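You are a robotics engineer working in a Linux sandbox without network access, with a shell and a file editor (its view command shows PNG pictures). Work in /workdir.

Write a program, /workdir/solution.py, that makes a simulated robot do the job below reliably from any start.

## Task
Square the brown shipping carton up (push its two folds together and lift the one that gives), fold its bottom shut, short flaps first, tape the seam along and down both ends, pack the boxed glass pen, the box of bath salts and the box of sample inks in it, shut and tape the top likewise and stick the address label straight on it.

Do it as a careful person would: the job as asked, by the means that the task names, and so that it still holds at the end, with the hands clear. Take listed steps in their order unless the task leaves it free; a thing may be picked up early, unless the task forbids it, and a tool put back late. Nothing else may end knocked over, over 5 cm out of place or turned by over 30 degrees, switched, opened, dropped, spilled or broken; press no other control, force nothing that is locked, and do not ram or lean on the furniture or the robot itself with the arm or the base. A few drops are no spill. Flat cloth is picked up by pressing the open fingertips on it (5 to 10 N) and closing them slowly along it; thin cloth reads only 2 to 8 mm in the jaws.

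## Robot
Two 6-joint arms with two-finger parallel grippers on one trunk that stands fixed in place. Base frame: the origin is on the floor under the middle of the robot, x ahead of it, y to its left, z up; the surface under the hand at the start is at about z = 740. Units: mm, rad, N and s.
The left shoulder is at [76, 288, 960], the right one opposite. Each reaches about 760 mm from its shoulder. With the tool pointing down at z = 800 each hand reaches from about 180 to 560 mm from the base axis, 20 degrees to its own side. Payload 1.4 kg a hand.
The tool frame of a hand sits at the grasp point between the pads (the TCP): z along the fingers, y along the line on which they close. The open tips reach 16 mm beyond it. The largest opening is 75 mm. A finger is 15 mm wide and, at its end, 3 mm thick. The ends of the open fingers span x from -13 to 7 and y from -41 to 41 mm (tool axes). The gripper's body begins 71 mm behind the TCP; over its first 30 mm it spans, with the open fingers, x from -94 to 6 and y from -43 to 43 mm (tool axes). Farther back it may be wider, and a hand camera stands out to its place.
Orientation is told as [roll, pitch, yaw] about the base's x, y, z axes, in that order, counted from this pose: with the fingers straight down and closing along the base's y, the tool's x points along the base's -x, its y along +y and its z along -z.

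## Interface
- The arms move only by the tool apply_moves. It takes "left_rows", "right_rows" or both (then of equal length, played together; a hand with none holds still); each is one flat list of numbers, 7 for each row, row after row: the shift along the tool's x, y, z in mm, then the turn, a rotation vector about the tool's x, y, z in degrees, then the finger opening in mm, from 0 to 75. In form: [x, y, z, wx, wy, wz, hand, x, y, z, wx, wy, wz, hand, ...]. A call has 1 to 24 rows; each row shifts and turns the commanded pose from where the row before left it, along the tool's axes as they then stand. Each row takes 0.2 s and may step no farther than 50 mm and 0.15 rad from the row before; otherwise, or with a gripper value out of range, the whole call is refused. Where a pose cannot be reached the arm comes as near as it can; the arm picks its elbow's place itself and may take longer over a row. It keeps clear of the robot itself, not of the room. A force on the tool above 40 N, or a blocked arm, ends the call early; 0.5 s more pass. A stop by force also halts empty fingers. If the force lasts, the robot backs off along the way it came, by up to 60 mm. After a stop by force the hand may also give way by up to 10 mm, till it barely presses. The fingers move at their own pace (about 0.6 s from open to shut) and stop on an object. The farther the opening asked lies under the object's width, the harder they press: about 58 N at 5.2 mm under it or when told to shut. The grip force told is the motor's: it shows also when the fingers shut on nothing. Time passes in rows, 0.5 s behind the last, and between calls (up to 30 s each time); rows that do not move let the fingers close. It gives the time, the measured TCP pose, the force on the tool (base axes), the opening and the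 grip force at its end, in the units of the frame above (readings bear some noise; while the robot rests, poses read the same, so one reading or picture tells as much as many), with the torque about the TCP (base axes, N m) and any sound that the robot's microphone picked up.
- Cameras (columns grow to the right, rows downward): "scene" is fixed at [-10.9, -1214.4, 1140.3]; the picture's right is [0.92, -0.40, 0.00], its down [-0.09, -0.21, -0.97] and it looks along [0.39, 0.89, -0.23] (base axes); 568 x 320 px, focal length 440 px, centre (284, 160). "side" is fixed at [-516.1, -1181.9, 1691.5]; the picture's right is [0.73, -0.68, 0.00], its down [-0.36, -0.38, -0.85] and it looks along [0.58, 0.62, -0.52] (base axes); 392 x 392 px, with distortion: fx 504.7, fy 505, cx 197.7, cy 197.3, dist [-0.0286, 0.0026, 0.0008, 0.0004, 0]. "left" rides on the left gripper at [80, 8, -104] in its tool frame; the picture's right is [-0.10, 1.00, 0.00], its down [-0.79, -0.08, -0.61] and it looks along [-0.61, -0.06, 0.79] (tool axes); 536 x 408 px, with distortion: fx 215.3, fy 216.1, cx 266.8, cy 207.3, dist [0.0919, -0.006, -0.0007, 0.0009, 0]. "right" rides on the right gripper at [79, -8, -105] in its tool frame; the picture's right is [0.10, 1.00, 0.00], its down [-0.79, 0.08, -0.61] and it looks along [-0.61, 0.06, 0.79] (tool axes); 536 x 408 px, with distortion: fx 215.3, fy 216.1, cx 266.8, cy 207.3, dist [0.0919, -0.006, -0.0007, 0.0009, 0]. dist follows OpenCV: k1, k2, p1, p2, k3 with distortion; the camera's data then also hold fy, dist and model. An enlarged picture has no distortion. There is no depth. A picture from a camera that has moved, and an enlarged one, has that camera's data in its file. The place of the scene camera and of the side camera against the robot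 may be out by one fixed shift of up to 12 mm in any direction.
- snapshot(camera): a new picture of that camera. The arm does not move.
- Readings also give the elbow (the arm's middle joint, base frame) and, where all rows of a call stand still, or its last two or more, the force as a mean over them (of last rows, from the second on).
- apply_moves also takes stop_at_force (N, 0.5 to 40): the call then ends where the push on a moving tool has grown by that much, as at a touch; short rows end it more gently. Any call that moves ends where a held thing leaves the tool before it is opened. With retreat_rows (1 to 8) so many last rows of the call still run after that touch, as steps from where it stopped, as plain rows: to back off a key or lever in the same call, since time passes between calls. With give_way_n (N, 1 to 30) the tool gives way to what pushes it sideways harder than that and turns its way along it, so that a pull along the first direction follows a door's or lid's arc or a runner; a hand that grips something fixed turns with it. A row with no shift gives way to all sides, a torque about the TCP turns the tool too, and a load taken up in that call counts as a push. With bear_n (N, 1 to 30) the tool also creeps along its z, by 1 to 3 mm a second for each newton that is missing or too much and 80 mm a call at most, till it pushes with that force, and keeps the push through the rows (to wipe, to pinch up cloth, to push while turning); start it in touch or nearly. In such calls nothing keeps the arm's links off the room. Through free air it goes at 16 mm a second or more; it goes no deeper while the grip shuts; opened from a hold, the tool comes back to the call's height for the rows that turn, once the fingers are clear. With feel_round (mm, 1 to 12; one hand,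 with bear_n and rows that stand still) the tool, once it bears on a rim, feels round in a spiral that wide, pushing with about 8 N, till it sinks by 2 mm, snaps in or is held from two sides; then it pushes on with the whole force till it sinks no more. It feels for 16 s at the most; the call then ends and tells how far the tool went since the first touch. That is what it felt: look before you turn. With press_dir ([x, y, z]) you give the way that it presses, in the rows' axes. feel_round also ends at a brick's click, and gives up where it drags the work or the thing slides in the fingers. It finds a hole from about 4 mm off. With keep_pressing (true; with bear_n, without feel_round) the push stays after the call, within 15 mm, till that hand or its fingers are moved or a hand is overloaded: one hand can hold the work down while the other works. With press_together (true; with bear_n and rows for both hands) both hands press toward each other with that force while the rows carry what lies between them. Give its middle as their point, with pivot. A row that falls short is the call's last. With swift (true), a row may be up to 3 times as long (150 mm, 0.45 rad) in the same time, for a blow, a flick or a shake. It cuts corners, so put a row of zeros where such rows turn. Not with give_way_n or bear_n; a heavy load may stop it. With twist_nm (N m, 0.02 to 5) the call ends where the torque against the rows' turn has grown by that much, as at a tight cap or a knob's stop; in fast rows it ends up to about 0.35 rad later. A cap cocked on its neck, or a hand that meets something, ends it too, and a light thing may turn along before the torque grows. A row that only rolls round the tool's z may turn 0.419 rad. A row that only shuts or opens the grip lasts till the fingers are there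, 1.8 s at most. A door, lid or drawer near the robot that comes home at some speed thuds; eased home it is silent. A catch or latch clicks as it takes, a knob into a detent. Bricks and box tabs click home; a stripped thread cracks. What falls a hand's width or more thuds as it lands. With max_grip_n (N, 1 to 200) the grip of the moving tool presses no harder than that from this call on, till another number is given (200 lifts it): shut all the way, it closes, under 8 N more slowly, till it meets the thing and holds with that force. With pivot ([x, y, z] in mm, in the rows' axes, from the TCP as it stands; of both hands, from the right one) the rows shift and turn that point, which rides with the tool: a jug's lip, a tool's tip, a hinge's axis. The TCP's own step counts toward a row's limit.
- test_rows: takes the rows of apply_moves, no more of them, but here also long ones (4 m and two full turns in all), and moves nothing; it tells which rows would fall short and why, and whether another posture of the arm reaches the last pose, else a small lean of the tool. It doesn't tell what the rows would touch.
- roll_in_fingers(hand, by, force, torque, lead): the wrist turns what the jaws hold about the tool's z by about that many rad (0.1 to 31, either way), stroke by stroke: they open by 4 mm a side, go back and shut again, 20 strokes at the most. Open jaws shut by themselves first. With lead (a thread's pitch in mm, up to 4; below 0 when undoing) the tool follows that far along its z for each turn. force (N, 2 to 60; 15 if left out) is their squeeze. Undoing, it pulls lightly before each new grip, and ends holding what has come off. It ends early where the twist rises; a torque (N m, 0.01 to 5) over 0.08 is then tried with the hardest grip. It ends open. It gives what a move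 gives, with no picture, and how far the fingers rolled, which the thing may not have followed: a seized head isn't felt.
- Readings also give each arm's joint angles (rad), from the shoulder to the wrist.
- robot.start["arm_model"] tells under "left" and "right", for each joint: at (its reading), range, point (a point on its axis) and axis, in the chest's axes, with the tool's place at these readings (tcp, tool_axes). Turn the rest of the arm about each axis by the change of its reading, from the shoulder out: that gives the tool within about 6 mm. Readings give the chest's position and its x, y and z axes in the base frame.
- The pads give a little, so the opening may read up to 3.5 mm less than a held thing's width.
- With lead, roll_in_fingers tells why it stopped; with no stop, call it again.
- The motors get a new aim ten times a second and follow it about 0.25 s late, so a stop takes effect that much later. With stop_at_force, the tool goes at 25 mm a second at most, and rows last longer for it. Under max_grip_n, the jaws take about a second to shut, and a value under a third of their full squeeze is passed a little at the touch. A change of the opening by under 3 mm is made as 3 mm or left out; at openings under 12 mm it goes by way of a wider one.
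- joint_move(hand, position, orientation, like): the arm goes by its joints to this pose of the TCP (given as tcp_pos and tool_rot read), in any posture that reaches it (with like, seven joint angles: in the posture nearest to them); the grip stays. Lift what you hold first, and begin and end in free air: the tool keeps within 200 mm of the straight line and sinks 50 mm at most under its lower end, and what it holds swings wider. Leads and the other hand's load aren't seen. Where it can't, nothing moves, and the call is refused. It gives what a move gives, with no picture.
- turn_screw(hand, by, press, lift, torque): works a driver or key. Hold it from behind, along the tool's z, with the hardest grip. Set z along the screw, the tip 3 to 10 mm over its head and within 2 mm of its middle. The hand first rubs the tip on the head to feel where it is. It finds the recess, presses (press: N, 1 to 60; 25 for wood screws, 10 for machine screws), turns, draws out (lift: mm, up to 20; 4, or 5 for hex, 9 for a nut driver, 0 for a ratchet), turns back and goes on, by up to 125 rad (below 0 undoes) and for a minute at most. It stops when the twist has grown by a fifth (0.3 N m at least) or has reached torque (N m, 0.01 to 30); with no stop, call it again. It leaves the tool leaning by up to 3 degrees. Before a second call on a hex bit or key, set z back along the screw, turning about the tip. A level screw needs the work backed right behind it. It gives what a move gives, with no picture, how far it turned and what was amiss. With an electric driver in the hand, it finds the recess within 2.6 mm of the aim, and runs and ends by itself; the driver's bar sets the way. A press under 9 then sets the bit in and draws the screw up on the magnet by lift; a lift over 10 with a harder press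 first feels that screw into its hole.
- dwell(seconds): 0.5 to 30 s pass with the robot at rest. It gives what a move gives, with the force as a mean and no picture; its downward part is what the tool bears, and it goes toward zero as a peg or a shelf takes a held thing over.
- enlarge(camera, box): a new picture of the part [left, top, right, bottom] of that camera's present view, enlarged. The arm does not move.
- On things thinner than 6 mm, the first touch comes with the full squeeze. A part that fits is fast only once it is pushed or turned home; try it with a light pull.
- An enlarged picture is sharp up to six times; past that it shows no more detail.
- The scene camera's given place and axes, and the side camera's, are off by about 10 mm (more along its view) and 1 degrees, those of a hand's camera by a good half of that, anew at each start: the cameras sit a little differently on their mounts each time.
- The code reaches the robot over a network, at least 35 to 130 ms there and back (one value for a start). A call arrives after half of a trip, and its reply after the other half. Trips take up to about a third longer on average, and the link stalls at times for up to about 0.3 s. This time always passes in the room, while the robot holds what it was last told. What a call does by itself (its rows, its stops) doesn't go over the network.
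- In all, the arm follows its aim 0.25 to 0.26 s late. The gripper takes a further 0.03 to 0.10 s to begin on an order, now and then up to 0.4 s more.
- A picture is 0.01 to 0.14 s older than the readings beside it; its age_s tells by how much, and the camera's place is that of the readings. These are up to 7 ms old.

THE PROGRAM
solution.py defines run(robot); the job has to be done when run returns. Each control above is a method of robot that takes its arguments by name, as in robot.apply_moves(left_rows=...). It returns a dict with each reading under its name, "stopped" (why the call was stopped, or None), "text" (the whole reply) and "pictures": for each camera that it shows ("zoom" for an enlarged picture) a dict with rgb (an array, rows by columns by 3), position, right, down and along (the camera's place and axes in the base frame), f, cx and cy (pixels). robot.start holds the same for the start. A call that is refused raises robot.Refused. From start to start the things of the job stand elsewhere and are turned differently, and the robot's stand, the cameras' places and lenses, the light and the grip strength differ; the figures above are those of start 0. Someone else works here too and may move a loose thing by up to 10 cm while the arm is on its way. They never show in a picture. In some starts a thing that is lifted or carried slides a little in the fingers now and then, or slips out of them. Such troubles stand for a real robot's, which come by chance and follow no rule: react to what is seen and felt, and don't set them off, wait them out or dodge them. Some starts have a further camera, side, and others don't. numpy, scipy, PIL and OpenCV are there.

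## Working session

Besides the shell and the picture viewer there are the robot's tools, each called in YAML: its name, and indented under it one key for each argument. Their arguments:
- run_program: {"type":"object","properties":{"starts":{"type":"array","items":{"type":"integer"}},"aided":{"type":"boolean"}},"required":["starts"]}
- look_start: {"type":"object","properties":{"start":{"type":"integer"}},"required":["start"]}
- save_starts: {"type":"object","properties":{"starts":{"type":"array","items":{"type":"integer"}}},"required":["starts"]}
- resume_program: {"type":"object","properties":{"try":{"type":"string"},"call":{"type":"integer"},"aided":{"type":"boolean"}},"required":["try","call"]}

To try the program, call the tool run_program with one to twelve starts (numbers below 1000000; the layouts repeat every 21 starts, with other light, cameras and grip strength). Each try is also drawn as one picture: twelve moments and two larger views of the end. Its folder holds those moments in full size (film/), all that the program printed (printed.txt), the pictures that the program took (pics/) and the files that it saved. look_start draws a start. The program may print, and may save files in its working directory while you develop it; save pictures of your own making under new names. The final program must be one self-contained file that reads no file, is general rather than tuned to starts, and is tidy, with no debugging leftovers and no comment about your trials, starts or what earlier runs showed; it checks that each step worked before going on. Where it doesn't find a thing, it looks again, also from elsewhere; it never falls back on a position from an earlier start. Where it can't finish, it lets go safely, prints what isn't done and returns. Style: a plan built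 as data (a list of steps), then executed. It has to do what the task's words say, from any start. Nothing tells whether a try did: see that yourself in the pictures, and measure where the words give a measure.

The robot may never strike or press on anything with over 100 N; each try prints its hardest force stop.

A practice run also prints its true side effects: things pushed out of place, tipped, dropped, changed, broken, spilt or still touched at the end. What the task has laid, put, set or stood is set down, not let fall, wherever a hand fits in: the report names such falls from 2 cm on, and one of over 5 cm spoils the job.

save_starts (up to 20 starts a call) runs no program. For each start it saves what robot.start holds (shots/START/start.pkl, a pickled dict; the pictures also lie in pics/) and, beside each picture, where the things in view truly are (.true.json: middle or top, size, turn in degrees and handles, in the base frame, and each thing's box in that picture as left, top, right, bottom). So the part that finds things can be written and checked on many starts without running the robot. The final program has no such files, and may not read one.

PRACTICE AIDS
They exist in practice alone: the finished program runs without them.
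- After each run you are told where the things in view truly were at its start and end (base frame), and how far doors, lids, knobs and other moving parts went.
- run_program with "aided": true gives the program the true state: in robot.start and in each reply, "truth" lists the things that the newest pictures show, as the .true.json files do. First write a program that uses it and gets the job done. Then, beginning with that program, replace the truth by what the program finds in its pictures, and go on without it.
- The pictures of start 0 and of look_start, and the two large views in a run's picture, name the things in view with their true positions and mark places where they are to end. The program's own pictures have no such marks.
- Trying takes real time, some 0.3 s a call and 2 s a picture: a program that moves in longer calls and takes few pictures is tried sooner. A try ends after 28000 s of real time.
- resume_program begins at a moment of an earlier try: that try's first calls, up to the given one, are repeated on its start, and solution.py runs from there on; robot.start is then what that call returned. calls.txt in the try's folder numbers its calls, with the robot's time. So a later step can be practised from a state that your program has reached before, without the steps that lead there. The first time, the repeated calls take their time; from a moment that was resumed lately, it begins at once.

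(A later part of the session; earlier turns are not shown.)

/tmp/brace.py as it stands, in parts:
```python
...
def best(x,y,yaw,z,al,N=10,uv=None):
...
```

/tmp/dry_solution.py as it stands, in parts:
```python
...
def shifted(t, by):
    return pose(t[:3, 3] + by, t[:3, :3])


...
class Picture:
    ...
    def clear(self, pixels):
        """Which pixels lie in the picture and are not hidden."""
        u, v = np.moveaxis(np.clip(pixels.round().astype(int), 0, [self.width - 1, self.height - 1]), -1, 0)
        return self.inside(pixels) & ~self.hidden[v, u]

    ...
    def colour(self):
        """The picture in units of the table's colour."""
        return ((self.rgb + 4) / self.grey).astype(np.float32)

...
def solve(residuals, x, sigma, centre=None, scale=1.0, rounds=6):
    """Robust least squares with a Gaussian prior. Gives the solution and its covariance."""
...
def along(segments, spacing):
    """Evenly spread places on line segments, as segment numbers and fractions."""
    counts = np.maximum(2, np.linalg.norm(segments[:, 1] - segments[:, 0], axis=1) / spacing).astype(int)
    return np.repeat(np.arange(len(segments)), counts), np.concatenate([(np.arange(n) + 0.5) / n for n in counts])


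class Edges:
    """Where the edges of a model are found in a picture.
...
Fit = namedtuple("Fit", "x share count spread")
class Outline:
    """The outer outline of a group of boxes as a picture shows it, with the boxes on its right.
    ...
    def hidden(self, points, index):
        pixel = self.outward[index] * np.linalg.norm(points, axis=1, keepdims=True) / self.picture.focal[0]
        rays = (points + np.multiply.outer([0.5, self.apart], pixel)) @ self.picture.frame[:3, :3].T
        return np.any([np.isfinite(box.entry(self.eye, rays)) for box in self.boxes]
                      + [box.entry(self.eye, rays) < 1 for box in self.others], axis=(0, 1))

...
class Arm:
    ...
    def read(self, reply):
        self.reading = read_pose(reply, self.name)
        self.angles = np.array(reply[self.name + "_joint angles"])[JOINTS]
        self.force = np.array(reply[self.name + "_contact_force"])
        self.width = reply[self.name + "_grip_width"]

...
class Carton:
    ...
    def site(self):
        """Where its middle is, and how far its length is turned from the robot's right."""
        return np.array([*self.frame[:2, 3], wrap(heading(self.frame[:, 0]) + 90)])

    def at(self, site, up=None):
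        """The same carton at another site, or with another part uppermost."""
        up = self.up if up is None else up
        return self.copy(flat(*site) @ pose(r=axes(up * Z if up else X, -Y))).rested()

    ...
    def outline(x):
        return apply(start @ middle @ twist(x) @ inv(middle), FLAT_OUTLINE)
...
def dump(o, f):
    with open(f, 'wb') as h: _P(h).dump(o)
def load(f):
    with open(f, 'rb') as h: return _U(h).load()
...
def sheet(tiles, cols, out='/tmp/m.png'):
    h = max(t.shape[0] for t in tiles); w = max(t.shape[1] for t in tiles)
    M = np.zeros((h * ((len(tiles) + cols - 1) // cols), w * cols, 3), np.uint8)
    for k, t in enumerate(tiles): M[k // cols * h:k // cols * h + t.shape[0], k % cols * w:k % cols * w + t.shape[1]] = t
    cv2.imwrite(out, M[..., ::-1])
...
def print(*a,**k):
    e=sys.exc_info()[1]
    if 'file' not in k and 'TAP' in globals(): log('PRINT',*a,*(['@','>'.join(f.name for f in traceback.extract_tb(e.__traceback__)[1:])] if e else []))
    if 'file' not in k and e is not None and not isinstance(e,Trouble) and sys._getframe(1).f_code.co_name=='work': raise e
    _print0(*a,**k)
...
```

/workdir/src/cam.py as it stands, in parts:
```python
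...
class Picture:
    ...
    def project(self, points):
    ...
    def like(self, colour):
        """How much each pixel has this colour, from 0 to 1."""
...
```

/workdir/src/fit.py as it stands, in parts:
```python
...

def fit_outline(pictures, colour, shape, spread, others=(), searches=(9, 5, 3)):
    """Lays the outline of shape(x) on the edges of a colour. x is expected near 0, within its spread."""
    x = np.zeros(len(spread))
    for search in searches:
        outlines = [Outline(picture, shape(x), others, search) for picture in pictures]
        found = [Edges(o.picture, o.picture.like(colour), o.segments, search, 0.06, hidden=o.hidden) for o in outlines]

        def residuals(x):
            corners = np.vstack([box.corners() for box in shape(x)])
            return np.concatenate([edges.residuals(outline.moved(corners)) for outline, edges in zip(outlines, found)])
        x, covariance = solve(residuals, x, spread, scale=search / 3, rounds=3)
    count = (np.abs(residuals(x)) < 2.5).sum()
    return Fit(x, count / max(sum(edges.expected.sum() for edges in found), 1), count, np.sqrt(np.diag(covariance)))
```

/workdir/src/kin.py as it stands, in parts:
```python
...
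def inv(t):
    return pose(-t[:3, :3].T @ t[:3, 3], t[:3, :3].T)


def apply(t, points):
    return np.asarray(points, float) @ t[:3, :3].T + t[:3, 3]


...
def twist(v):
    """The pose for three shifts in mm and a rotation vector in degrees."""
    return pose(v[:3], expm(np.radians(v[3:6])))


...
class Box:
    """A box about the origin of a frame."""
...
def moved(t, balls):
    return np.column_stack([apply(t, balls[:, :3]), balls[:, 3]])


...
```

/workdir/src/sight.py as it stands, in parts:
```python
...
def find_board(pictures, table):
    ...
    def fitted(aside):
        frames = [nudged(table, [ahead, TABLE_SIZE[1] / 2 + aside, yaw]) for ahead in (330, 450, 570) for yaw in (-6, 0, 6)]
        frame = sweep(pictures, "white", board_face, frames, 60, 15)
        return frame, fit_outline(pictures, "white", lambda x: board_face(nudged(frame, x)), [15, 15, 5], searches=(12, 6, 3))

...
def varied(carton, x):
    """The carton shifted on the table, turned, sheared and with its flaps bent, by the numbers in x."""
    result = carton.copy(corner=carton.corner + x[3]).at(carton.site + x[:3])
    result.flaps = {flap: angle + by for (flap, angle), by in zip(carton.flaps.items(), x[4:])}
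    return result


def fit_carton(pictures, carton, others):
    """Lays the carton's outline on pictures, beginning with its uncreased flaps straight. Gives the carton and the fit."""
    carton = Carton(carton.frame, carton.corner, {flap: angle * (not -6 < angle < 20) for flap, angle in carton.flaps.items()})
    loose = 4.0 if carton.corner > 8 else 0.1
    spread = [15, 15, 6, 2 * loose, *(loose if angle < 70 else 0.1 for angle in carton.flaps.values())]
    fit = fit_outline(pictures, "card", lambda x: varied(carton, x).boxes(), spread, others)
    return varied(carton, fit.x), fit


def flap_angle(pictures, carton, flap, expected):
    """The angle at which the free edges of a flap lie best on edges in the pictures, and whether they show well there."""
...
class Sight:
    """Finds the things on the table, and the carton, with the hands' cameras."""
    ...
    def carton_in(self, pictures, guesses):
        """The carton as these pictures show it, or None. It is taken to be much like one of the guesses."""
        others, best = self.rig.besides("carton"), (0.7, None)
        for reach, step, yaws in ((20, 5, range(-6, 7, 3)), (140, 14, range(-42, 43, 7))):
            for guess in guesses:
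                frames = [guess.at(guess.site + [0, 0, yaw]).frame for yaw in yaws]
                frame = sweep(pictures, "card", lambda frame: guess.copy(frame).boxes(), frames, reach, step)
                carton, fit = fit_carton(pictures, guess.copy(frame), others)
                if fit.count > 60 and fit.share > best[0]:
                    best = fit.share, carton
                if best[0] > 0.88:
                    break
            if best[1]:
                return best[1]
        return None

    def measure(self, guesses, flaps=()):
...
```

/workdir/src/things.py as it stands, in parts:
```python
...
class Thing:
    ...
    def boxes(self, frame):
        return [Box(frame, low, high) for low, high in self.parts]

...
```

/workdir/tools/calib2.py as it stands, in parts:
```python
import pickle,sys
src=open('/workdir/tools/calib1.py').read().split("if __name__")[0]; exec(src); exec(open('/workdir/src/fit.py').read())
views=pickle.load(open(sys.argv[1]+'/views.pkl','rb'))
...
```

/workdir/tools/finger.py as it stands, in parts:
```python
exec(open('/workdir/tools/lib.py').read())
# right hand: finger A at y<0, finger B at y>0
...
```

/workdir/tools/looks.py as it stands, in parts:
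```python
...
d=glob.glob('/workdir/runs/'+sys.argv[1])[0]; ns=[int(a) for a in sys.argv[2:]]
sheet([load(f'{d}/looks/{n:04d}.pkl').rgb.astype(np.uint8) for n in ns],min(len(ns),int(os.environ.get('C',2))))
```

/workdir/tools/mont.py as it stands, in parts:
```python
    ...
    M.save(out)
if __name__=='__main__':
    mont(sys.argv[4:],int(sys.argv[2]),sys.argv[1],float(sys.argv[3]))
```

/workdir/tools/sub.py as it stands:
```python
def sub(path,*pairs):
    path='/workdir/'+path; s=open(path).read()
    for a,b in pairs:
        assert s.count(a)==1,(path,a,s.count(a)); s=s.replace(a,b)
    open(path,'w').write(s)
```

View /tmp/m.png

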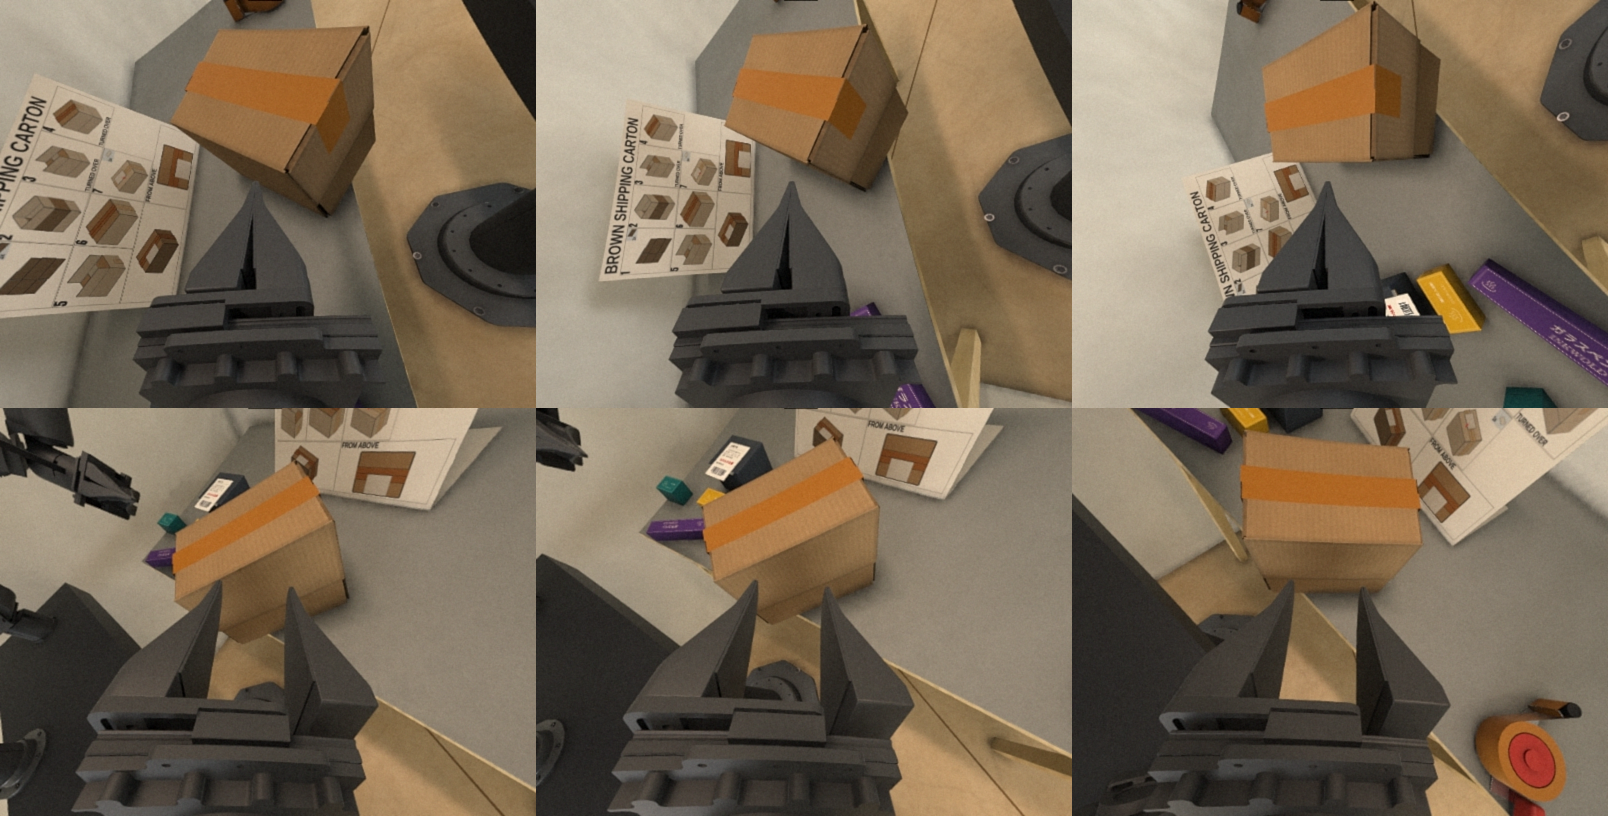

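```bash
cd /workdir && cat src/cam.py && cat > /tmp/c.py <<'EOF'
exec(open('/workdir/tools/lib.py').read())
d='/workdir/runs/107_start200'
c=load(d+'/cases/0536_carton.pkl')
others=[b for k,v in c['others'].items() if k!='carton' for b in v]
ims=[]
for i in (0,2,4):
    ps=[load(f'{d}/looks/{n:04d}.pkl') for n in c['looks'][i:i+2]]
    for p in ps: p.likes={}
    for g in (c['guesses'][0],c['true'].at(c['true'].site)):
        k,fit=fit_carton(ps,g,others); print(i,k.site.round(1),round(k.corner,1),round(fit.share,2),fit.count)
    for p in ps:
        im=np.repeat((p.like('card')*255).astype(np.uint8)[...,None],3,2)
        o=Outline(p,k.boxes(),others,3); e=Edges(p,p.like('card'),o.segments,3,0.06,hidden=o.hidden)
        idx,part=along(o.segments,5); pts=o.segments[idx,0]+part[:,None]*(o.segments[idx,1]-o.segments[idx,0])
        for u,v in p.project(pts)[~o.hidden(pts,idx)]: cv2.circle(im,(int(u),int(v)),1,(255,0,0),-1)
        for u,v in e.pixels: cv2.circle(im,(int(u),int(v)),1,(0,255,0),-1)
        ims.append(im)
sheet(ims[::2]+ims[1::2],3)
EOF
python3 /tmp/c.py
```

```text
# ----------------------------------------------------------------------------------------------------------------------
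# Pictures, and fitting models to them
# ----------------------------------------------------------------------------------------------------------------------

HUES = {"card": (54, 20, 0.32), "red": (2, 26, 0.6), "purple": (-62, 25, 0.55), "yellow": (79, 11, 0.8),
        "teal": (-176, 25, 0.6)}                                  # the tint's angle, its leeway and its strength


class Picture:
    """One picture with its lens. Points are given in the camera's frame: x right, y down, z ahead."""

    def __init__(self, data):
        self.rgb = np.asarray(data["rgb"], np.float32)
        self.height, self.width = self.rgb.shape[:2]
        self.focal = np.array([data["f"], data.get("fy", data["f"])])
        self.centre = np.array([data["cx"], data["cy"]]) - 0.5
        self.dist = np.array(data.get("dist", np.zeros(5)), float)
        self.read = pose(data["position"], axes(data["along"], data["right"]))
        self.frame, self.hidden, self.likes = self.read, np.zeros(self.rgb.shape[:2], bool), {}

    def project(self, points):
        points = np.atleast_2d(points)
        xy = points[:, :2] / np.maximum(points[:, 2:], 1.0)
        xy *= np.minimum(1, 2.2 / np.maximum(np.linalg.norm(xy, axis=1, keepdims=True), 1e-9))
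        x, y = xy.T
        k1, k2, p1, p2, k3 = self.dist
        r2 = x * x + y * y
        radial = 1 + r2 * (k1 + r2 * (k2 + r2 * k3))
        bent = np.column_stack([x * radial + 2 * p1 * x * y + p2 * (r2 + 2 * x * x),
                                y * radial + p1 * (r2 + 2 * y * y) + 2 * p2 * x * y])
        return bent * self.focal + self.centre

    def rays(self, pixels):
        matrix = np.array([[self.focal[0], 0, self.centre[0]], [0, self.focal[1], self.centre[1]], [0, 0, 1]])
        stop = (cv2.TERM_CRITERIA_COUNT, 20, 0)
        xy = cv2.undistortPointsIter(np.asarray(pixels, float).reshape(-1, 1, 2), matrix, self.dist, None, None, stop)
        return np.column_stack([xy.reshape(-1, 2), np.ones(len(xy))])

    def inside(self, pixels, border=2):
        return ((pixels >= border) & (pixels <= [self.width - 1 - border, self.height - 1 - border])).all(axis=-1)

    def pixels(self, points):
        """Where points of the base frame appear."""
        points = np.asarray(points, float)
        return self.project(apply(inv(self.frame), points.reshape(-1, 3))).reshape(points.shape[:-1] + (2,))

    def on_plane(self, pixels, height):
        """The points of a level plane that these pixels show."""
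        rays = self.rays(pixels) @ self.frame[:3, :3].T
        return self.frame[:3, 3] + rays * ((height - self.frame[2, 3]) / np.minimum(rays[:, 2], -1e-3))[:, None]

    def cover(self, own, balls):
        """Notes which pixels are hidden: by the camera's own hand, or by these balls."""
        v, u = np.mgrid[2:self.height + 2:4, 2:self.width + 2:4]
        rays, centres = unit(self.rays(np.column_stack([u.ravel(), v.ravel()]))), apply(inv(self.frame), balls[:, :3])
        behind = ((centres ** 2).sum(axis=1) - np.maximum(rays @ centres.T, 0) ** 2 < (balls[:, 3] + 5) ** 2).any(axis=1)
        self.hidden = own | np.kron(behind.reshape(u.shape), np.ones((4, 4), bool))[:self.height, :self.width]

    def clear(self, pixels):
        """Which pixels lie in the picture and are not hidden."""
        u, v = np.moveaxis(np.clip(pixels.round().astype(int), 0, [self.width - 1, self.height - 1]), -1, 0)
        return self.inside(pixels) & ~self.hidden[v, u]

    def shows(self, points):
        """Which points of the base frame are in view."""
        return self.clear(self.pixels(points)) & ((points - self.frame[:3, 3]) @ self.frame[:3, 2] > 15)

    def find_grey(self):
        """The colour of the bare table, or None where too little of it is in view."""
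        v, u = np.mgrid[2:self.height:5, 2:self.width:5].reshape(2, -1)
        x, y, _ = self.on_plane(np.column_stack([u, v]), TABLE).T
        colours = np.log(cv2.blur(self.rgb, (5, 5))[v, u] + 4)
        tints = -np.diff(colours, axis=1)
        bare = (x > 250) & (x < 750) & (np.abs(y + 150) < 650) & ~self.hidden[v, u] & (colours.mean(axis=1) > 4.2)
        bare &= (np.abs(tints[:, 0] - 0.02) < 0.13) & (np.abs(tints[:, 1] - 0.08) < 0.17)
        return np.exp(np.median(colours[bare], axis=0)) if bare.sum() > 400 else None

    @cached_property
    def colour(self):
        """The picture in units of the table's colour."""
        return ((self.rgb + 4) / self.grey).astype(np.float32)

    @cached_property
    def tint(self):
        """The logarithms of red over green and of green over blue."""
        return -np.diff(np.log(cv2.GaussianBlur(self.colour, (0, 0), 0.8)), axis=2)

    @cached_property
    def warmth(self):
        return self.colour[..., 0] - self.colour[..., 2]

    @cached_property
    def brightness(self):
        """The logarithm of the brightness, 0 for the table."""
        return np.log(self.colour.mean(axis=2))

    def like(self, colour):
        """How much each pixel has this colour, from 0 to 1."""
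        if colour not in self.likes:
            if colour == "white":
                like = np.clip(self.brightness + 0.5, 0, 1.2)
            elif colour == "grey":
                like = np.clip(1.2 - np.linalg.norm(self.tint, axis=2) / 0.25, 0, 1) * np.clip(2 + 2.5 * self.brightness, 0, 1)
            else:
                hue, leeway, full = HUES[colour]
                strength, aside = np.moveaxis(self.tint @ rot(Z, hue)[:2, :2], -1, 0)
                like = np.clip(strength / full, 0, 1) * np.clip(3 - 2.5 * np.degrees(np.arctan2(np.abs(aside), strength)) / leeway, 0, 1)
            self.likes[colour] = like.astype(np.float32)
        return self.likes[colour]


def sample(image, pixels):
    return map_coordinates(image, [pixels[..., 1], pixels[..., 0]], order=1, mode="nearest")
0 [ 425.9 -157.5   48.5] 91.1 0.52 300
0 [ 421.  -153.    48.6] 88.6 0.57 332
2 [ 422.8 -152.5   48.9] 87.9 0.62 415
2 [ 422.7 -152.4   48.9] 88.1 0.62 409
4 [ 428.4 -151.7   51.5] 89.4 0.61 419
4 [ 428.6 -151.8   51.5] 89.3 0.6 424
```

View /tmp/m.png

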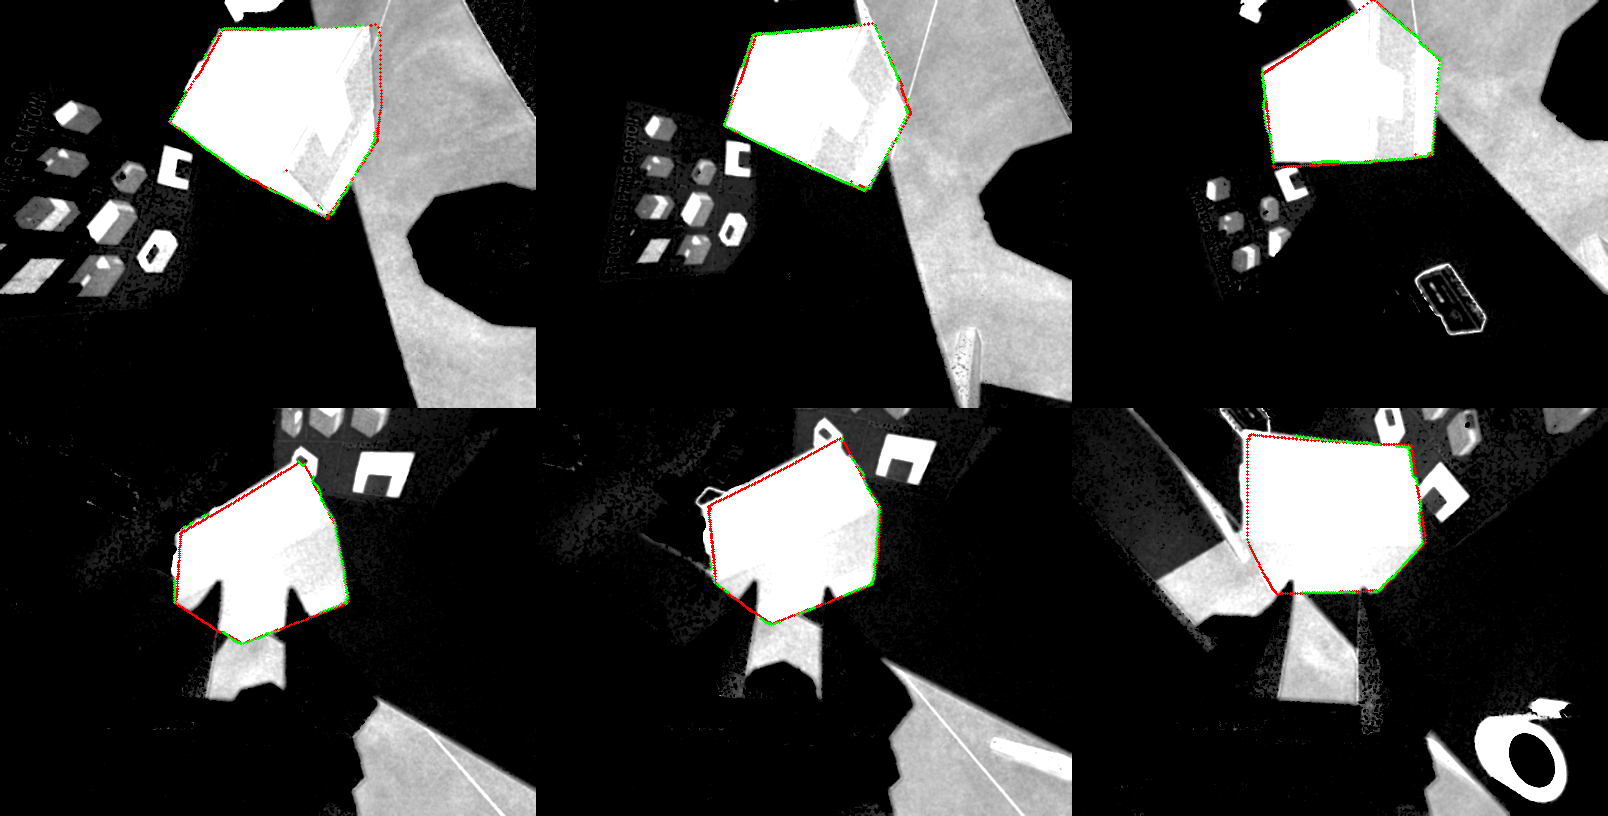

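```bash
cd /workdir && ls tools; ls runs/*/cases/*_carton.pkl | cut -d/ -f2 | cut -d_ -f1 | uniq -c; grep -l "_carton.pkl" tools/*; 
```

```text
boardtest.py
calib1.py
calib2.py
ck.py
data.py
dr.sh
dry.py
edge.py
endviews.py
finger.npy
finger.py
finish.py
flapcases.py
folds.py
foldstat.py
guard.py
gunfit.py
held.py
jl.py
lg.sh
lib.py
log.sh
looks.py
lowlink.py
maps.py
mont.py
pitch.py
shear.py
sites.py
stiff.py
sub.py
surveyset.py
tabletest.py
tapecheck.py
tapedcheck.py
tapemap.py
tapes.py
truths.py
      6 060
     20 062
      3 074
     14 075
     75 076
     43 078
      3 079
      2 080
      6 081
     75 082
    150 084
    121 085
    135 086
    142 087
      5 088
    129 089
      2 090
      2 091
      1 092
      1 093
      1 094
      1 095
    127 097
    149 101
      6 102
    144 103
    131 105
    127 106
    140 107
```

```bash
cd /workdir && grep -n "class Box" -A45 src/kin.py | head -70; cat > tools/cartonfit.py <<'EOF'
# cartonfit.py RUNGLOB... : the first pair of looks of each carton case, redone with the variants V (name -> fit_outline) of /tmp/cv.py
import sys
exec(open('/workdir/tools/lib.py').read())
from multiprocessing import Pool
exec(open('/tmp/cv.py').read())
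class R:
    def __init__(s,c): s.c=c
    def besides(s,*n): return [b for k,v in s.c['others'].items() if k not in n for b in v]
_fc=fit_carton; FITS=[]
def fit_carton(*a):
    r=_fc(*a); FITS.append(r); return r
def one(f):
    c=load(f); d=os.path.dirname(os.path.dirname(f)); t=c['true']
    if t is None or len(c['looks'])<2: return None
    ps=[load(f'{d}/looks/{n:04d}.pkl') for n in c['looks'][:2]]; out={}
    for p in ps: p.likes={}
    for k,v in V.items():
        globals()['fit_outline']=v; FITS.clear(); t0=time.process_time(); g=Sight(R(c)).carton_in(ps,c['guesses'])
        share=max(fit.share for _,fit in FITS)
        if g is not None:
            for flap in c['flaps']: g.flaps[flap],_=flap_angle(ps,g,flap,c['guesses'][0].flaps[flap])
        out[k]=dict(share=share,cpu=time.process_time()-t0,err=None if g is None else np.r_[g.site-t.site,g.corner-t.corner,max(abs(g.flaps[j]-t.flaps[j]) for j in t.flaps),g.up!=t.up])
    return f[14:-11].replace('/cases',''),out
if __name__=='__main__':
    fs=[f for pat in sys.argv[1:] for f in sorted(glob.glob(f'/workdir/runs/{pat}/cases/*_carton.pkl'))][::int(os.environ.get('EVERY',1))]
    with Pool(2) as p: rows=[r for r in p.map(one,fs,4) if r]
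    pickle.dump(rows,open('/tmp/cartonrows.pkl','wb'))
    for k in V:
        e=np.abs([r[1][k]['err'] for r in rows if r[1][k]['err'] is not None]); s=[r[1][k]['share'] for r in rows]
        print(k,'found',len(e),'/',len(rows),'share p0,2,10,50',np.percentile(s,[0,2,10,50]).round(2),'cpu',round(np.mean([r[1][k]['cpu'] for r in rows]),2))
        for q in (50,90,99,100): print('    p',q,np.percentile(e,q,0).round(1))
    for n,o in rows:
        if any(v['err'] is None or (np.abs(v['err'])>[9,9,4,4,9,.5]).any() for v in o.values()): print(n,*[f"{v['share']:.2f}"+str(None if v['err'] is None else v['err'][:5].round().astype(int).tolist()).replace(' ','').ljust(18) for v in o.values()])
EOF
cat > /tmp/cv.py <<'EOF'
def mkfit(play):
    def f(pictures, colour, shape, spread, others=(), searches=(9, 5, 3)):
        n=len(spread); spread=[*spread,*list(play)*len(pictures)]
        x = np.zeros(len(spread))
        def offs(x): return [p.frame@twist(w)@inv(p.frame) for p,w in zip(pictures,x[n:].reshape(-1,6))]
        for search in searches:
            outlines = [Outline(picture, [Box(off@b.frame,-b.half,b.half) for b in shape(x[:n])], others, search) for picture,off in zip(pictures,offs(x))]
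            found = [Edges(o.picture, o.picture.like(colour), o.segments, search, 0.06, hidden=o.hidden) for o in outlines]
            def residuals(x):
                corners = np.vstack([box.corners() for box in shape(x[:n])])
                return np.concatenate([edges.residuals(outline.moved(apply(off,corners))) for outline, edges, off in zip(outlines, found, offs(x))])
            x, covariance = solve(residuals, x, spread, scale=search / 3, rounds=3)
        count = (np.abs(residuals(x)) < 2.5).sum()
        return Fit(x[:n], count / max(sum(edges.expected.sum() for edges in found), 1), count, np.sqrt(np.diag(covariance))[:n])
    return f
V={'now':fit_outline,'t1':mkfit([1,1,1,.001,.001,.001]),'t3':mkfit([3,3,3,.001,.001,.001])}
EOF
time python3 tools/cartonfit.py '107_*' '106_start200'
```

```text
159:class Box:
160-    """A box about the origin of a frame."""
161-
162-    def __init__(self, frame, low, high):
163-        low, high = np.array(low, float), np.array(high, float)
164-        self.frame, self.half = frame @ pose((low + high) / 2), (high - low) / 2
165-
166-    def distance(self, points):
167-        d = np.abs((points - self.frame[:3, 3]) @ self.frame[:3, :3]) - self.half
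168-        return np.sqrt((np.maximum(d, 0) ** 2).sum(axis=-1)) + np.minimum(d.max(axis=-1), 0)
169-
170-    def corners(self):
171-        return apply(self.frame, SIGNS * self.half)
172-
173-    def skeleton(self):
174-        """Points along its edges."""
175-        return np.linspace(*self.corners()[BOX_EDGES.T], 13).reshape(-1, 3)
176-
177-    def entry(self, eye, rays):
178-        """After how many of their lengths rays from an eye enter the box; infinity where they miss it."""
179-        start, ways = (eye - self.frame[:3, 3]) @ self.frame[:3, :3], rays @ self.frame[:3, :3] + 1e-9
180-        a, b = (-self.half - start) / ways, (self.half - start) / ways
181-        near, far = np.minimum(a, b).max(axis=-1), np.maximum(a, b).min(axis=-1)
182-        return np.where((near < far) & (far > 0), near, np.inf)
183-
184-    def balls(self, radius):
185-        """Balls that fill the box, as rows of x, y, z and radius."""
186-        radius = min(radius, max(self.half.min(), 8.0))
187-        spans = [np.linspace(-1, 1, int(np.ceil(h / radius))) * (h - radius) if h > radius else [0.0] for h in self.half]
188-        centres = np.stack(np.meshgrid(*spans), axis=-1).reshape(-1, 3)
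189-        return np.column_stack([apply(self.frame, centres), np.full(len(centres), radius * 1.15)])
190-
191-
192-def moved(t, balls):
193-    return np.column_stack([apply(t, balls[:, :3]), balls[:, 3]])
194-
195-
196-class Chain:
197-    """The kinematics of a six-joint arm, in the base frame."""
198-
199-    def __init__(self, q0, points, spins, tool, low, high):
200-        self.q0, self.points, self.spins, self.tool, self.low, self.high = q0, points, spins, tool, low, high
201-        self.k1 = np.array([skew(a) for a in spins])
202-        self.k2 = self.k1 @ self.k1
203-
204-    def motions(self, qs):
now found 159 / 164 share p0,2,10,50 [0.6 0.7 0.8 0.9] cpu 0.59
    p 50 [1.3 0.7 0.4 0.3 2.6 0. ]
    p 90 [3.1 1.6 1.1 1.  4.5 0. ]
    p 99 [5.4 4.7 2.2 2.5 6.3 0. ]
    p 100 [ 5.9  8.   2.7  8.1 40.5  0. ]
t1 found 164 / 164 share p0,2,10,50 [0.7 0.8 0.9 0.9] cpu 0.54
    p 50 [1.4 0.6 0.3 0.2 1.8 0. ]
    p 90 [3.3 1.7 0.8 0.5 4.2 0. ]
    p 99 [4.4 4.1 1.  0.9 5.4 0. ]
    p 100 [5.5 8.8 1.3 8.3 5.5 0. ]
t3 found 164 / 164 share p0,2,10,50 [0.7 0.8 0.9 0.9] cpu 0.54
    p 50 [1.5 0.6 0.3 0.1 1.6 0. ]
    p 90 [3.3 1.7 0.7 0.4 4.1 0. ]
    p 99 [4.2 3.6 1.  0.6 5.4 0. ]
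    p 100 [4.4 9.5 1.2 8.5 5.5 0. ]
107_start200/0536 0.58None               0.89[-4,4,0,1,5]       0.92[-4,1,0,0,5]      
107_start200/0569 0.63None               0.87[-2,3,1,-1,5]      0.90[-2,1,1,0,5]      
107_start200/0589 0.69None               0.85[0,0,0,0,5]        0.86[0,0,0,0,5]       
107_start200/0877 0.69None               0.87[1,-1,0,0,4]       0.88[0,-1,0,0,4]      
107_start206/0959 0.67None               0.81[2,-1,0,0,0]       0.81[2,-1,0,0,0]      
107_start220/0195 0.72[2,8,0,-8,3]       0.72[2,9,0,-8,4]       0.71[2,10,0,-9,4]     
106_start200/0379 0.70[0,-1,0,0,41]      0.86[1,0,0,0,3]        0.86[1,-1,0,0,3]      
real	2m19.987s
user	4m32.786s
sys	0m1.918s
```

```bash
cd /workdir && python3 - <<'EOF'
exec(open('/workdir/tools/sub.py').read())
sub('src/fit.py',('''def fit_outline(pictures, colour, shape, spread, others=(), searches=(9, 5, 3)):
    """Lays the outline of shape(x) on the edges of a colour. x is expected near 0, within its spread."""
    x = np.zeros(len(spread))
    for search in searches:
        outlines = [Outline(picture, shape(x), others, search) for picture in pictures]
        found = [Edges(o.picture, o.picture.like(colour), o.segments, search, 0.06, hidden=o.hidden) for o in outlines]

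        def residuals(x):
            corners = np.vstack([box.corners() for box in shape(x)])
            return np.concatenate([edges.residuals(outline.moved(corners)) for outline, edges in zip(outlines, found)])
        x, covariance = solve(residuals, x, spread, scale=search / 3, rounds=3)
    count = (np.abs(residuals(x)) < 2.5).sum()
    return Fit(x, count / max(sum(edges.expected.sum() for edges in found), 1), count, np.sqrt(np.diag(covariance)))
''','''def fit_outline(pictures, colour, shape, spread, others=(), searches=(9, 5, 3), play=0.01):
    """Lays the outline of shape(x) on the edges of a colour. x is expected near 0, within its spread.

    Each picture may show the shape shifted by about the play, in mm."""
    size, spread = len(spread), np.r_[spread, [play] * 3 * len(pictures)]
    x = np.zeros(len(spread))
    for search in searches:
        outlines = [Outline(picture, [Box(shifted(box.frame, shift), -box.half, box.half) for box in shape(x[:size])], others, search)
                    for picture, shift in zip(pictures, x[size:].reshape(-1, 3))]
        found = [Edges(o.picture, o.picture.like(colour), o.segments, search, 0.06, hidden=o.hidden) for o in outlines]

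        def residuals(x):
            corners = np.vstack([box.corners() for box in shape(x[:size])]) + x[size:].reshape(-1, 1, 3)
            return np.concatenate([edges.residuals(outline.moved(seen)) for outline, edges, seen in zip(outlines, found, corners)])
        x, covariance = solve(residuals, x, spread, scale=search / 3, rounds=3)
    count = (np.abs(residuals(x)) < 2.5).sum()
    return Fit(x[:size], count / max(sum(edges.expected.sum() for edges in found), 1), count, np.sqrt(np.diag(covariance)))
'''))
sub('src/sight.py',("varied(carton, x).boxes(), spread, others)","varied(carton, x).boxes(), spread, others, play=2.5)"),
("""            if best[1]:
                return best[1]
        return None
""","""            if best[0] > 0.8:
                break
        return best[1]
"""))
EOF
cat > /tmp/cv.py <<'EOF'
V={'new':fit_outline}
EOF
sed -i "s/np.percentile(s,\[0,2,10,50\]).round(2)/np.percentile(s,[0,2,10,50]).round(2).tolist()/" tools/cartonfit.py
time python3 tools/cartonfit.py '10[13567]_*'
```

```text
new found 691 / 691 share p0,2,10,50 [0.75, 0.84, 0.88, 0.95] cpu 0.46
    p 50 [1.7 0.7 0.3 0.2 1.2 0. ]
    p 90 [3.2 1.8 0.7 0.4 3.3 0. ]
    p 99 [4.4 2.9 0.9 0.7 6.3 0. ]
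    p 100 [ 5.9  4.7  1.2  2.9 10.6  0. ]
103_start141/0335 0.98[3,-1,-1,0,11]    
103_start141/0352 0.95[4,-1,-1,0,11]    
real	2m43.510s
user	5m15.972s
sys	0m6.038s
```

```bash
cd /workdir && time python3 tools/cartonfit.py '08[45679]_*' '097_*' 2>&1 | tail -30
```

```text
new found 801 / 804 share p0,2,10,50 [0.25, 0.81, 0.88, 0.95] cpu 0.51
    p 50 [1.7 0.7 0.2 0.2 1.2 0. ]
    p 90 [3.3 1.7 0.6 0.4 2.8 0. ]
    p 99 [ 4.3  2.7  0.8  0.7 20.2  0. ]
    p 100 [  5.8   4.3   1.2   1.3 110.3   0. ]
084_start32/0172 0.64None              
084_start32/0404 0.86[3,-1,0,0,110]    
084_start32/0418 0.88[4,-2,0,0,20]     
084_start32/0437 0.86[2,-2,0,0,20]     
084_start32/0515 0.78[1,-1,1,0,110]    
084_start32/1105 0.88[0,-3,0,0,107]    
084_start32/1177 0.86[2,-3,0,0,20]     
084_start32/1256 0.85[0,-2,0,0,20]     
085_start17/0458 0.92[3,-1,0,0,16]     
085_start18/0414 0.84[1,0,0,1,102]     
085_start18/0497 0.81[1,0,-1,0,105]    
085_start19/0470 0.88[1,0,0,1,19]      
085_start35/0385 0.88[3,0,0,1,106]     
085_start35/0471 0.87[4,1,0,0,17]      
085_start35/0538 0.80[2,1,0,0,16]      
085_start35/0558 0.91[3,0,0,0,20]      
085_start35/0637 0.75[3,0,0,0,16]      
087_start30/0489 0.31None              
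089_start59/0337 0.25None              
097_start103/0276 0.99[3,0,0,0,80]      
real	3m32.867s
user	6m51.293s
sys	0m8.215s
```

```bash
cd /workdir && awk '$1>=338 && $1<=386' runs/107_start200/log.txt | cut -c1-170; awk '$1>=444 && $1<=480' runs/107_start200/log.txt | cut -c1-170
```

```text
338 608s   grasp tape gun [ 3.8 -0.3  1.5] [-0.  -1.1  0.1] w 22.0 true-old [-0.8  2.9 -6.1] 95
341 614s   . arrived l[-0.7 -0.  -0.7] r[ 0.3  2.7 11. ] | [439.1, -164.8, 44.3] up-1.00 c90.9 [53,96,52,88] [0,0,2,0]
344 620s   . roller [138.5, -52.0, 90.0, 0.0, 0.0] [145.0, 5.6, -41.6] l[-2.7  0.1 -5.5] r[ 1.7  0.7 11.8] | [439.3, -165.0, 44.5] up-1.00 c90.8 [90,96,90,90] [0,0,2,0]
349 624s   . roller [130.5, -52.0, 90.0, 0.0, 0.0] [136.3, 4.2, -42.8] l[ 2.4 -5.  -5.8] r[ 1.9 -0.4 10.2] | [439.2, -164.9, 44.4] up-1.00 c90.8 [90,96,90,90] [0,0,2,0]
350 626s   >>  ['heard: rip']
350 626s   . roller [130.5, -44.0, 90.0, -5.0, 0.0] [126.6, 2.2, -39.9] l[ 3.4 -5.5 -4.9] r[-1.5  2.4  4.1] | [436.5, -163.6, 44.3] up-1.00 c90.8 [90,96,90,90] [0,0,2,0]
351 628s   . roller [130.5, -14.0, 90.0, -5.0, 0.0] [124.1, 1.6, -11.0] l[ 3.7 -5.8 -4.6] r[-2.   3.5  2.6] | [433.8, -163.2, 43.7] up-1.00 c90.8 [90,96,90,90] [0,0,2,0]
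352 629s   . roller [130.5, -4.0, 90.0, -5.0, 0.0] [123.6, 1.2, -0.7] l[ 4.2 -5.8 -4.3] r[-2.5  3.6  2.8] | [433.5, -162.9, 43.7] up-1.00 c90.8 [90,96,90,90] [0,0,2,0]
353 630s   . roller [130.5, 0.0, 90.0, -5.0, 0.0] [123.1, 0.9, 2.6] l[ 4.2 -5.8 -4.3] r[-2.6  3.6  2.1] | [433.1, -162.9, 43.6] up-1.00 c90.8 [90,96,90,90] [0,0,2,0]
354 631s   >>  ['heard: rip']
354 631s   . roller [130.5, 4.0, 90.0, -5.0, 0.0] [121.5, 1.8, 8.4] l[ 3.6 -5.  -5.1] r[-2.7  4.5  3.8] | [437.2, -164.8, 43.6] up-1.00 c90.8 [90,96,90,91] [0,0,2,0]
355 632s   . roller [130.5, 8.0, 90.0, -5.0, 0.0] [68.2, -3.9, 14.1] l[ 3.6 -5.  -6.1] r[-23.1  27.3  -1.9] | [437.1, -165.0, 43.6] up-1.00 c90.8 [90,96,90,91] [0,0,2,0]
356 635s   >>  ['heard: snap, rip']
356 635s   . roller [50.0, 12.0, 70.0, -0.9, -7.5] [47.6, 0.2, 13.4] l[ 3.7 -5.1 -6. ] r[-1.2  0.8  1.6] | [437.1, -164.9, 43.6] up-1.00 c90.8 [90,96,90,91] [0,0,2,0]
360 646s   >>  ['heard: rip']
360 646s   . roller [-100.0, 12.0, 36.0, -0.9, -7.5] [-105.6, 5.8, 15.0] l[-1.  -0.4 -0.8] r[-0.9  3.   6.3] | [428.9, -160.2, 43.6] up-1.00 c90.8 [90,96,90,91] [0,0,2,0]
364 652s   . arrived l[ 0.7 -0.4 -0.9] r[-1.5  3.5  6.3] | [428.8, -160.2, 43.7] up-1.00 c90.8 [90,96,90,91] [0,0,2,0]
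365 654s   >>  ['heard: snap']
365 654s   . braced l[ 2.2  1.8 -2.3] r[-1.5  3.5  6.3] | [430.7, -161.3, 43.7] up-1.00 c90.8 [90,96,90,91] [0,0,2,0]
366 655s   . roller [-108.0, 12.0, 36.0, -1.8, -4.5] [-119.2, 9.9, 13.5] l[ 1.   0.6 -2.3] r[-2.5  5.9  7.4] | [430.7, -161.4, 43.7] up-1.00 c90.8 [90,96,90,91] [0,0,2,0]
367 656s   . roller [-113.0, 12.0, 36.0, -1.8, -4.5] [-135.5, 12.4, 5.9] l[ 2.1  0.7 -2.4] r[-5.8 10.3  4.8] | [432.0, -161.4, 44.0] up-1.00 c90.8 [90,96,90,91] [0,0,2,0]
368 657s   . roller [-118.0, 12.0, 36.0, -1.8, -4.5] [-144.4, 8.1, -8.1] l[ 4.   2.2 -3.5] r[-8.  11.5 -8.3] | [434.1, -159.6, 44.9] up-1.00 c90.8 [90,96,90,91] [0,0,2,0]
369 658s   . roller [-130.5, -8.0, 36.0, 1.0, 0.0] [-136.5, 6.7, -4.1] l[ 3.6  3.9 -6.1] r[0.2 2.8 8.4] | [435.2, -158.1, 46.6] up-1.00 c90.8 [90,96,90,91] [0,0,1,0]
370 659s   . roller [-130.5, -14.0, 36.0, 1.0, 0.0] [-137.0, 6.5, -9.9] l[ 3.6  3.9 -6.1] r[-0.5  2.6  8.8] | [435.2, -158.1, 46.6] up-1.00 c90.8 [90,96,90,91] [0,0,1,0]
371 661s   . roller [-130.5, -24.0, 36.0, 5.5, 0.0] [-134.2, 6.0, -16.1] l[ 3.6  3.9 -6.1] r[ 0.6  2.2 10.8] | [435.2, -158.1, 46.6] up-1.00 c90.8 [90,96,90,91] [0,0,1,0]
372 663s   . roller [-130.5, -48.0, 36.0, 5.5, 0.0] [-134.4, 5.3, -40.9] l[ 3.6  3.9 -6.1] r[-0.2  2.1  9.9] | [435.2, -158.1, 46.6] up-1.00 c90.8 [90,96,90,91] [0,0,1,0]
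373 664s   . roller [-130.5, -48.0, 46.0, 3.0, 0.0] [-136.1, 6.9, -42.9] l[ 3.6  3.9 -6.1] r[-1.4  3.5  7.2] | [435.2, -158.1, 46.6] up-1.00 c90.8 [90,96,90,91] [0,0,1,0]
374 665s   . roller [-132.4, -48.0, 52.0, 3.0, 0.0] [-138.6, 7.3, -41.3] l[ 3.6  3.9 -6.1] r[-2.2  4.9  7.9] | [435.2, -158.1, 46.6] up-1.00 c90.8 [90,96,90,90] [0,0,1,0]
375 666s   . roller [-134.8, -48.0, 58.0, 3.0, 0.0] [-141.1, 7.7, -40.2] l[ 3.6  3.9 -6.1] r[-2.6  4.8  8.9] | [435.2, -158.1, 46.6] up-1.00 c90.8 [90,96,90,90] [0,0,1,0]
376 668s   . roller [-142.8, -48.0, 58.0, 0.0, 0.0] [-144.9, 4.8, -43.5] l[ 3.9  3.7 -5.5] r[0.3 1.7 5.4] | [435.2, -158.1, 46.6] up-1.00 c90.8 [90,96,90,90] [0,0,1,0]
380 674s   . roller [-170.5, -48.0, 72.0, 0.0, 0.0] [-171.4, 6.4, -39.8] l[0.1 0.7 0.1] r[0.8 1.5 8.8] | [434.3, -158.6, 46.6] up-1.00 c90.8 [90,96,90,90] [1,0,0,0]
381 676s   . roller [-210.5, -48.0, 72.0, 0.0, 0.0] [-210.8, 2.3, -45.1] l[0.1 0.7 0.1] r[0.4 0.3 3.2] | [434.3, -158.6, 46.6] up-1.00 c90.8 [90,96,90,90] [1,0,0,0]
382 678s   . roller [-260.5, -48.0, 72.0, 0.0, 0.0] [-260.2, 1.7, -45.7] l[-0.3  0.8 -0.4] r[ 1.  -0.5  2.6] | [434.3, -158.6, 46.6] up-1.00 c90.8 [90,96,90,90] [1,0,0,0]
386 689s   grasp tape gun [ 4.8 -0.2  2.4] [-0.  -1.3  0.2] w 22.0 true-old [-2.5  7.6 -6.1] 3
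444 770s   . arrived l[ 1.7 -0.5  0.4] r[0.1 1.  5.2] | [434.3, -158.6, 46.6] up-1.00 c90.8 [90,96,90,90] [1,0,0,0]
447 776s   . roller [138.5, -52.0, 90.0, 0.0, 0.0] [144.0, 6.2, -39.4] l[-1.8  1.6 -6.1] r[ 1.6  1.7 14. ] | [433.9, -161.1, 46.7] up-1.00 c90.8 [90,96,90,90] [2,0,0,0]
452 780s   . roller [130.5, -52.0, 90.0, 0.0, 0.0] [135.6, 4.0, -43.3] l[ 4.3 -2.3 -4.5] r[1.9 0.  9.7] | [433.9, -161.0, 46.8] up-1.00 c90.8 [90,96,90,90] [2,0,0,0]
453 782s   >>  ['heard: rip']
453 782s   . roller [130.5, -44.0, 90.0, -5.0, 0.0] [126.7, 2.0, -39.3] l[ 6.2 -2.  -3.6] r[-2.1  2.4  4.8] | [429.2, -159.1, 46.2] up-1.00 c90.8 [90,96,90,90] [2,0,0,0]
454 784s   >>  ['heard: rip']
454 784s   . roller [130.5, -14.0, 90.0, -5.0, 0.0] [123.6, -0.1, -11.2] l[ 6.5 -2.2 -3.3] r[-2.7  2.5  2.1] | [426.9, -158.9, 45.5] up-1.00 c90.8 [90,96,90,90] [2,0,0,0]
455 786s   >>  ['heard: rip']
455 786s   . roller [130.5, -4.0, 90.0, -5.0, 0.0] [122.9, -0.5, -0.9] l[ 6.6 -2.1 -3.3] r[-3.3  2.6  2.4] | [426.5, -158.7, 45.5] up-1.00 c90.8 [90,96,90,90] [2,0,0,0]
456 786s   . roller [130.5, 0.0, 90.0, -5.0, 0.0] [122.2, -1.0, 2.6] l[ 6.9 -2.4 -2.9] r[-3.6  2.6  1.7] | [426.0, -158.7, 45.5] up-1.00 c90.8 [90,96,90,90] [2,0,0,0]
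457 787s   . roller [130.5, 4.0, 90.0, -5.0, 0.0] [121.2, -0.5, 6.5] l[ 6.9 -2.4 -2.9] r[-3.9  3.7  1.7] | [425.8, -158.6, 45.5] up-1.00 c90.8 [90,96,90,90] [2,0,0,0]
458 788s   >>  ['heard: rip']
458 788s   . roller [130.5, 8.0, 90.0, -5.0, 0.0] [111.5, 1.6, 16.6] l[ 6.  -1.7 -4.8] r[-7.7  8.4  7.1] | [429.9, -159.3, 45.4] up-1.00 c90.8 [90,95,90,91] [2,0,1,0]
459 791s   >>  ['heard: rip']
459 791s   . roller [50.0, 12.0, 70.0, -0.9, -7.5] [48.8, 1.7, 14.9] l[ 5.9 -1.8 -4.8] r[-0.6  0.9  3.1] | [429.9, -159.3, 45.4] up-1.00 c90.8 [90,95,90,91] [2,0,1,0]
463 802s   >>  ['heard: rip, rip, rip']
463 802s   . roller [-100.0, 12.0, 36.0, -0.9, -7.5] [-107.5, 8.3, 16.4] l[-0.8  0.5 -0.9] r[-0.8  3.9  9.3] | [420.9, -155.4, 45.5] up-1.00 c90.8 [90,95,90,91] [1,0,1,0]
468 808s   . arrived l[-1.5  0.3  1.7] r[-1.4  4.3  9.4] | [420.9, -155.5, 45.4] up-1.00 c90.8 [90,95,90,91] [1,0,1,0]
469 811s   . braced l[ 0.2  0.7 -2.2] r[-1.3  4.4  9.6] | [423.1, -156.8, 45.5] up-1.00 c90.8 [90,95,90,91] [1,0,0,0]
470 812s   >>  ['heard: rip']
470 812s   . roller [-108.0, 12.0, 36.0, -1.8, -4.5] [-121.1, 11.0, 14.9] l[-0.3  0.1 -2.3] r[-4.   7.2  8.9] | [423.3, -156.8, 45.6] up-1.00 c90.8 [90,95,90,91] [1,0,0,0
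471 813s   . roller [-113.0, 12.0, 36.0, -1.8, -4.5] [-129.0, 12.9, 15.2] l[-0.3  0.1 -2.3] r[-5.2  8.9 10.2] | [423.4, -156.8, 45.6] up-1.00 c90.8 [90,95,90,91] [1,0,0,0
472 814s   . roller [-118.0, 12.0, 36.0, -1.8, -4.5] [-142.9, 9.1, -3.6] l[ 0.9  0.3 -2.9] r[-7.5 10.7 -4.3] | [424.8, -156.8, 45.6] up-1.00 c90.8 [90,95,90,91] [1,0,1,0]
473 815s   . roller [-130.5, -8.0, 36.0, 1.0, 0.0] [-138.6, 6.0, -4.4] l[ 1.7  2.1 -4.8] r[-0.8  3.2  9.1] | [427.3, -154.4, 48.6] up-1.00 c90.8 [90,95,90,90] [1,0,0,0]
474 816s   . roller [-130.5, -14.0, 36.0, 1.0, 0.0] [-139.3, 6.4, -8.8] l[ 1.7  2.1 -4.8] r[-1.3  3.4 11. ] | [427.3, -154.4, 48.6] up-1.00 c90.8 [90,95,90,90] [1,0,0,0]
475 818s   >>  ['heard: rip']
475 818s   . roller [-130.5, -24.0, 36.0, 5.5, 0.0] [-136.1, 6.2, -16.5] l[ 1.7  2.1 -4.8] r[-0.4  2.5 11.6] | [427.3, -154.4, 48.6] up-1.00 c90.8 [90,95,90,90] [1,0,0,0]
476 820s   >>  ['heard: rip']
476 820s   . roller [-130.5, -48.0, 36.0, 5.5, 0.0] [-136.1, 6.0, -40.3] l[ 1.7  2.1 -4.8] r[-0.4  2.7 11.7] | [427.3, -154.4, 48.6] up-1.00 c90.8 [90,95,90,90] [1,0,0,0]
477 821s   >>  ['heard: snap']
477 821s   . roller [-130.5, -48.0, 46.0, 3.0, 0.0] [-138.0, 7.2, -42.5] l[ 1.7  2.1 -4.8] r[-2.   3.8  8.5] | [427.3, -154.4, 48.6] up-1.00 c90.8 [90,95,90,90] [1,0,0,0]
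478 822s   . roller [-138.5, -48.0, 46.0, 0.0, 0.0] [-141.5, 3.5, -46.0] l[ 1.7  2.1 -4.8] r[0.2 0.8 4.1] | [427.3, -154.4, 48.6] up-1.00 c90.8 [90,95,90,90] [1,0,0,0]
```

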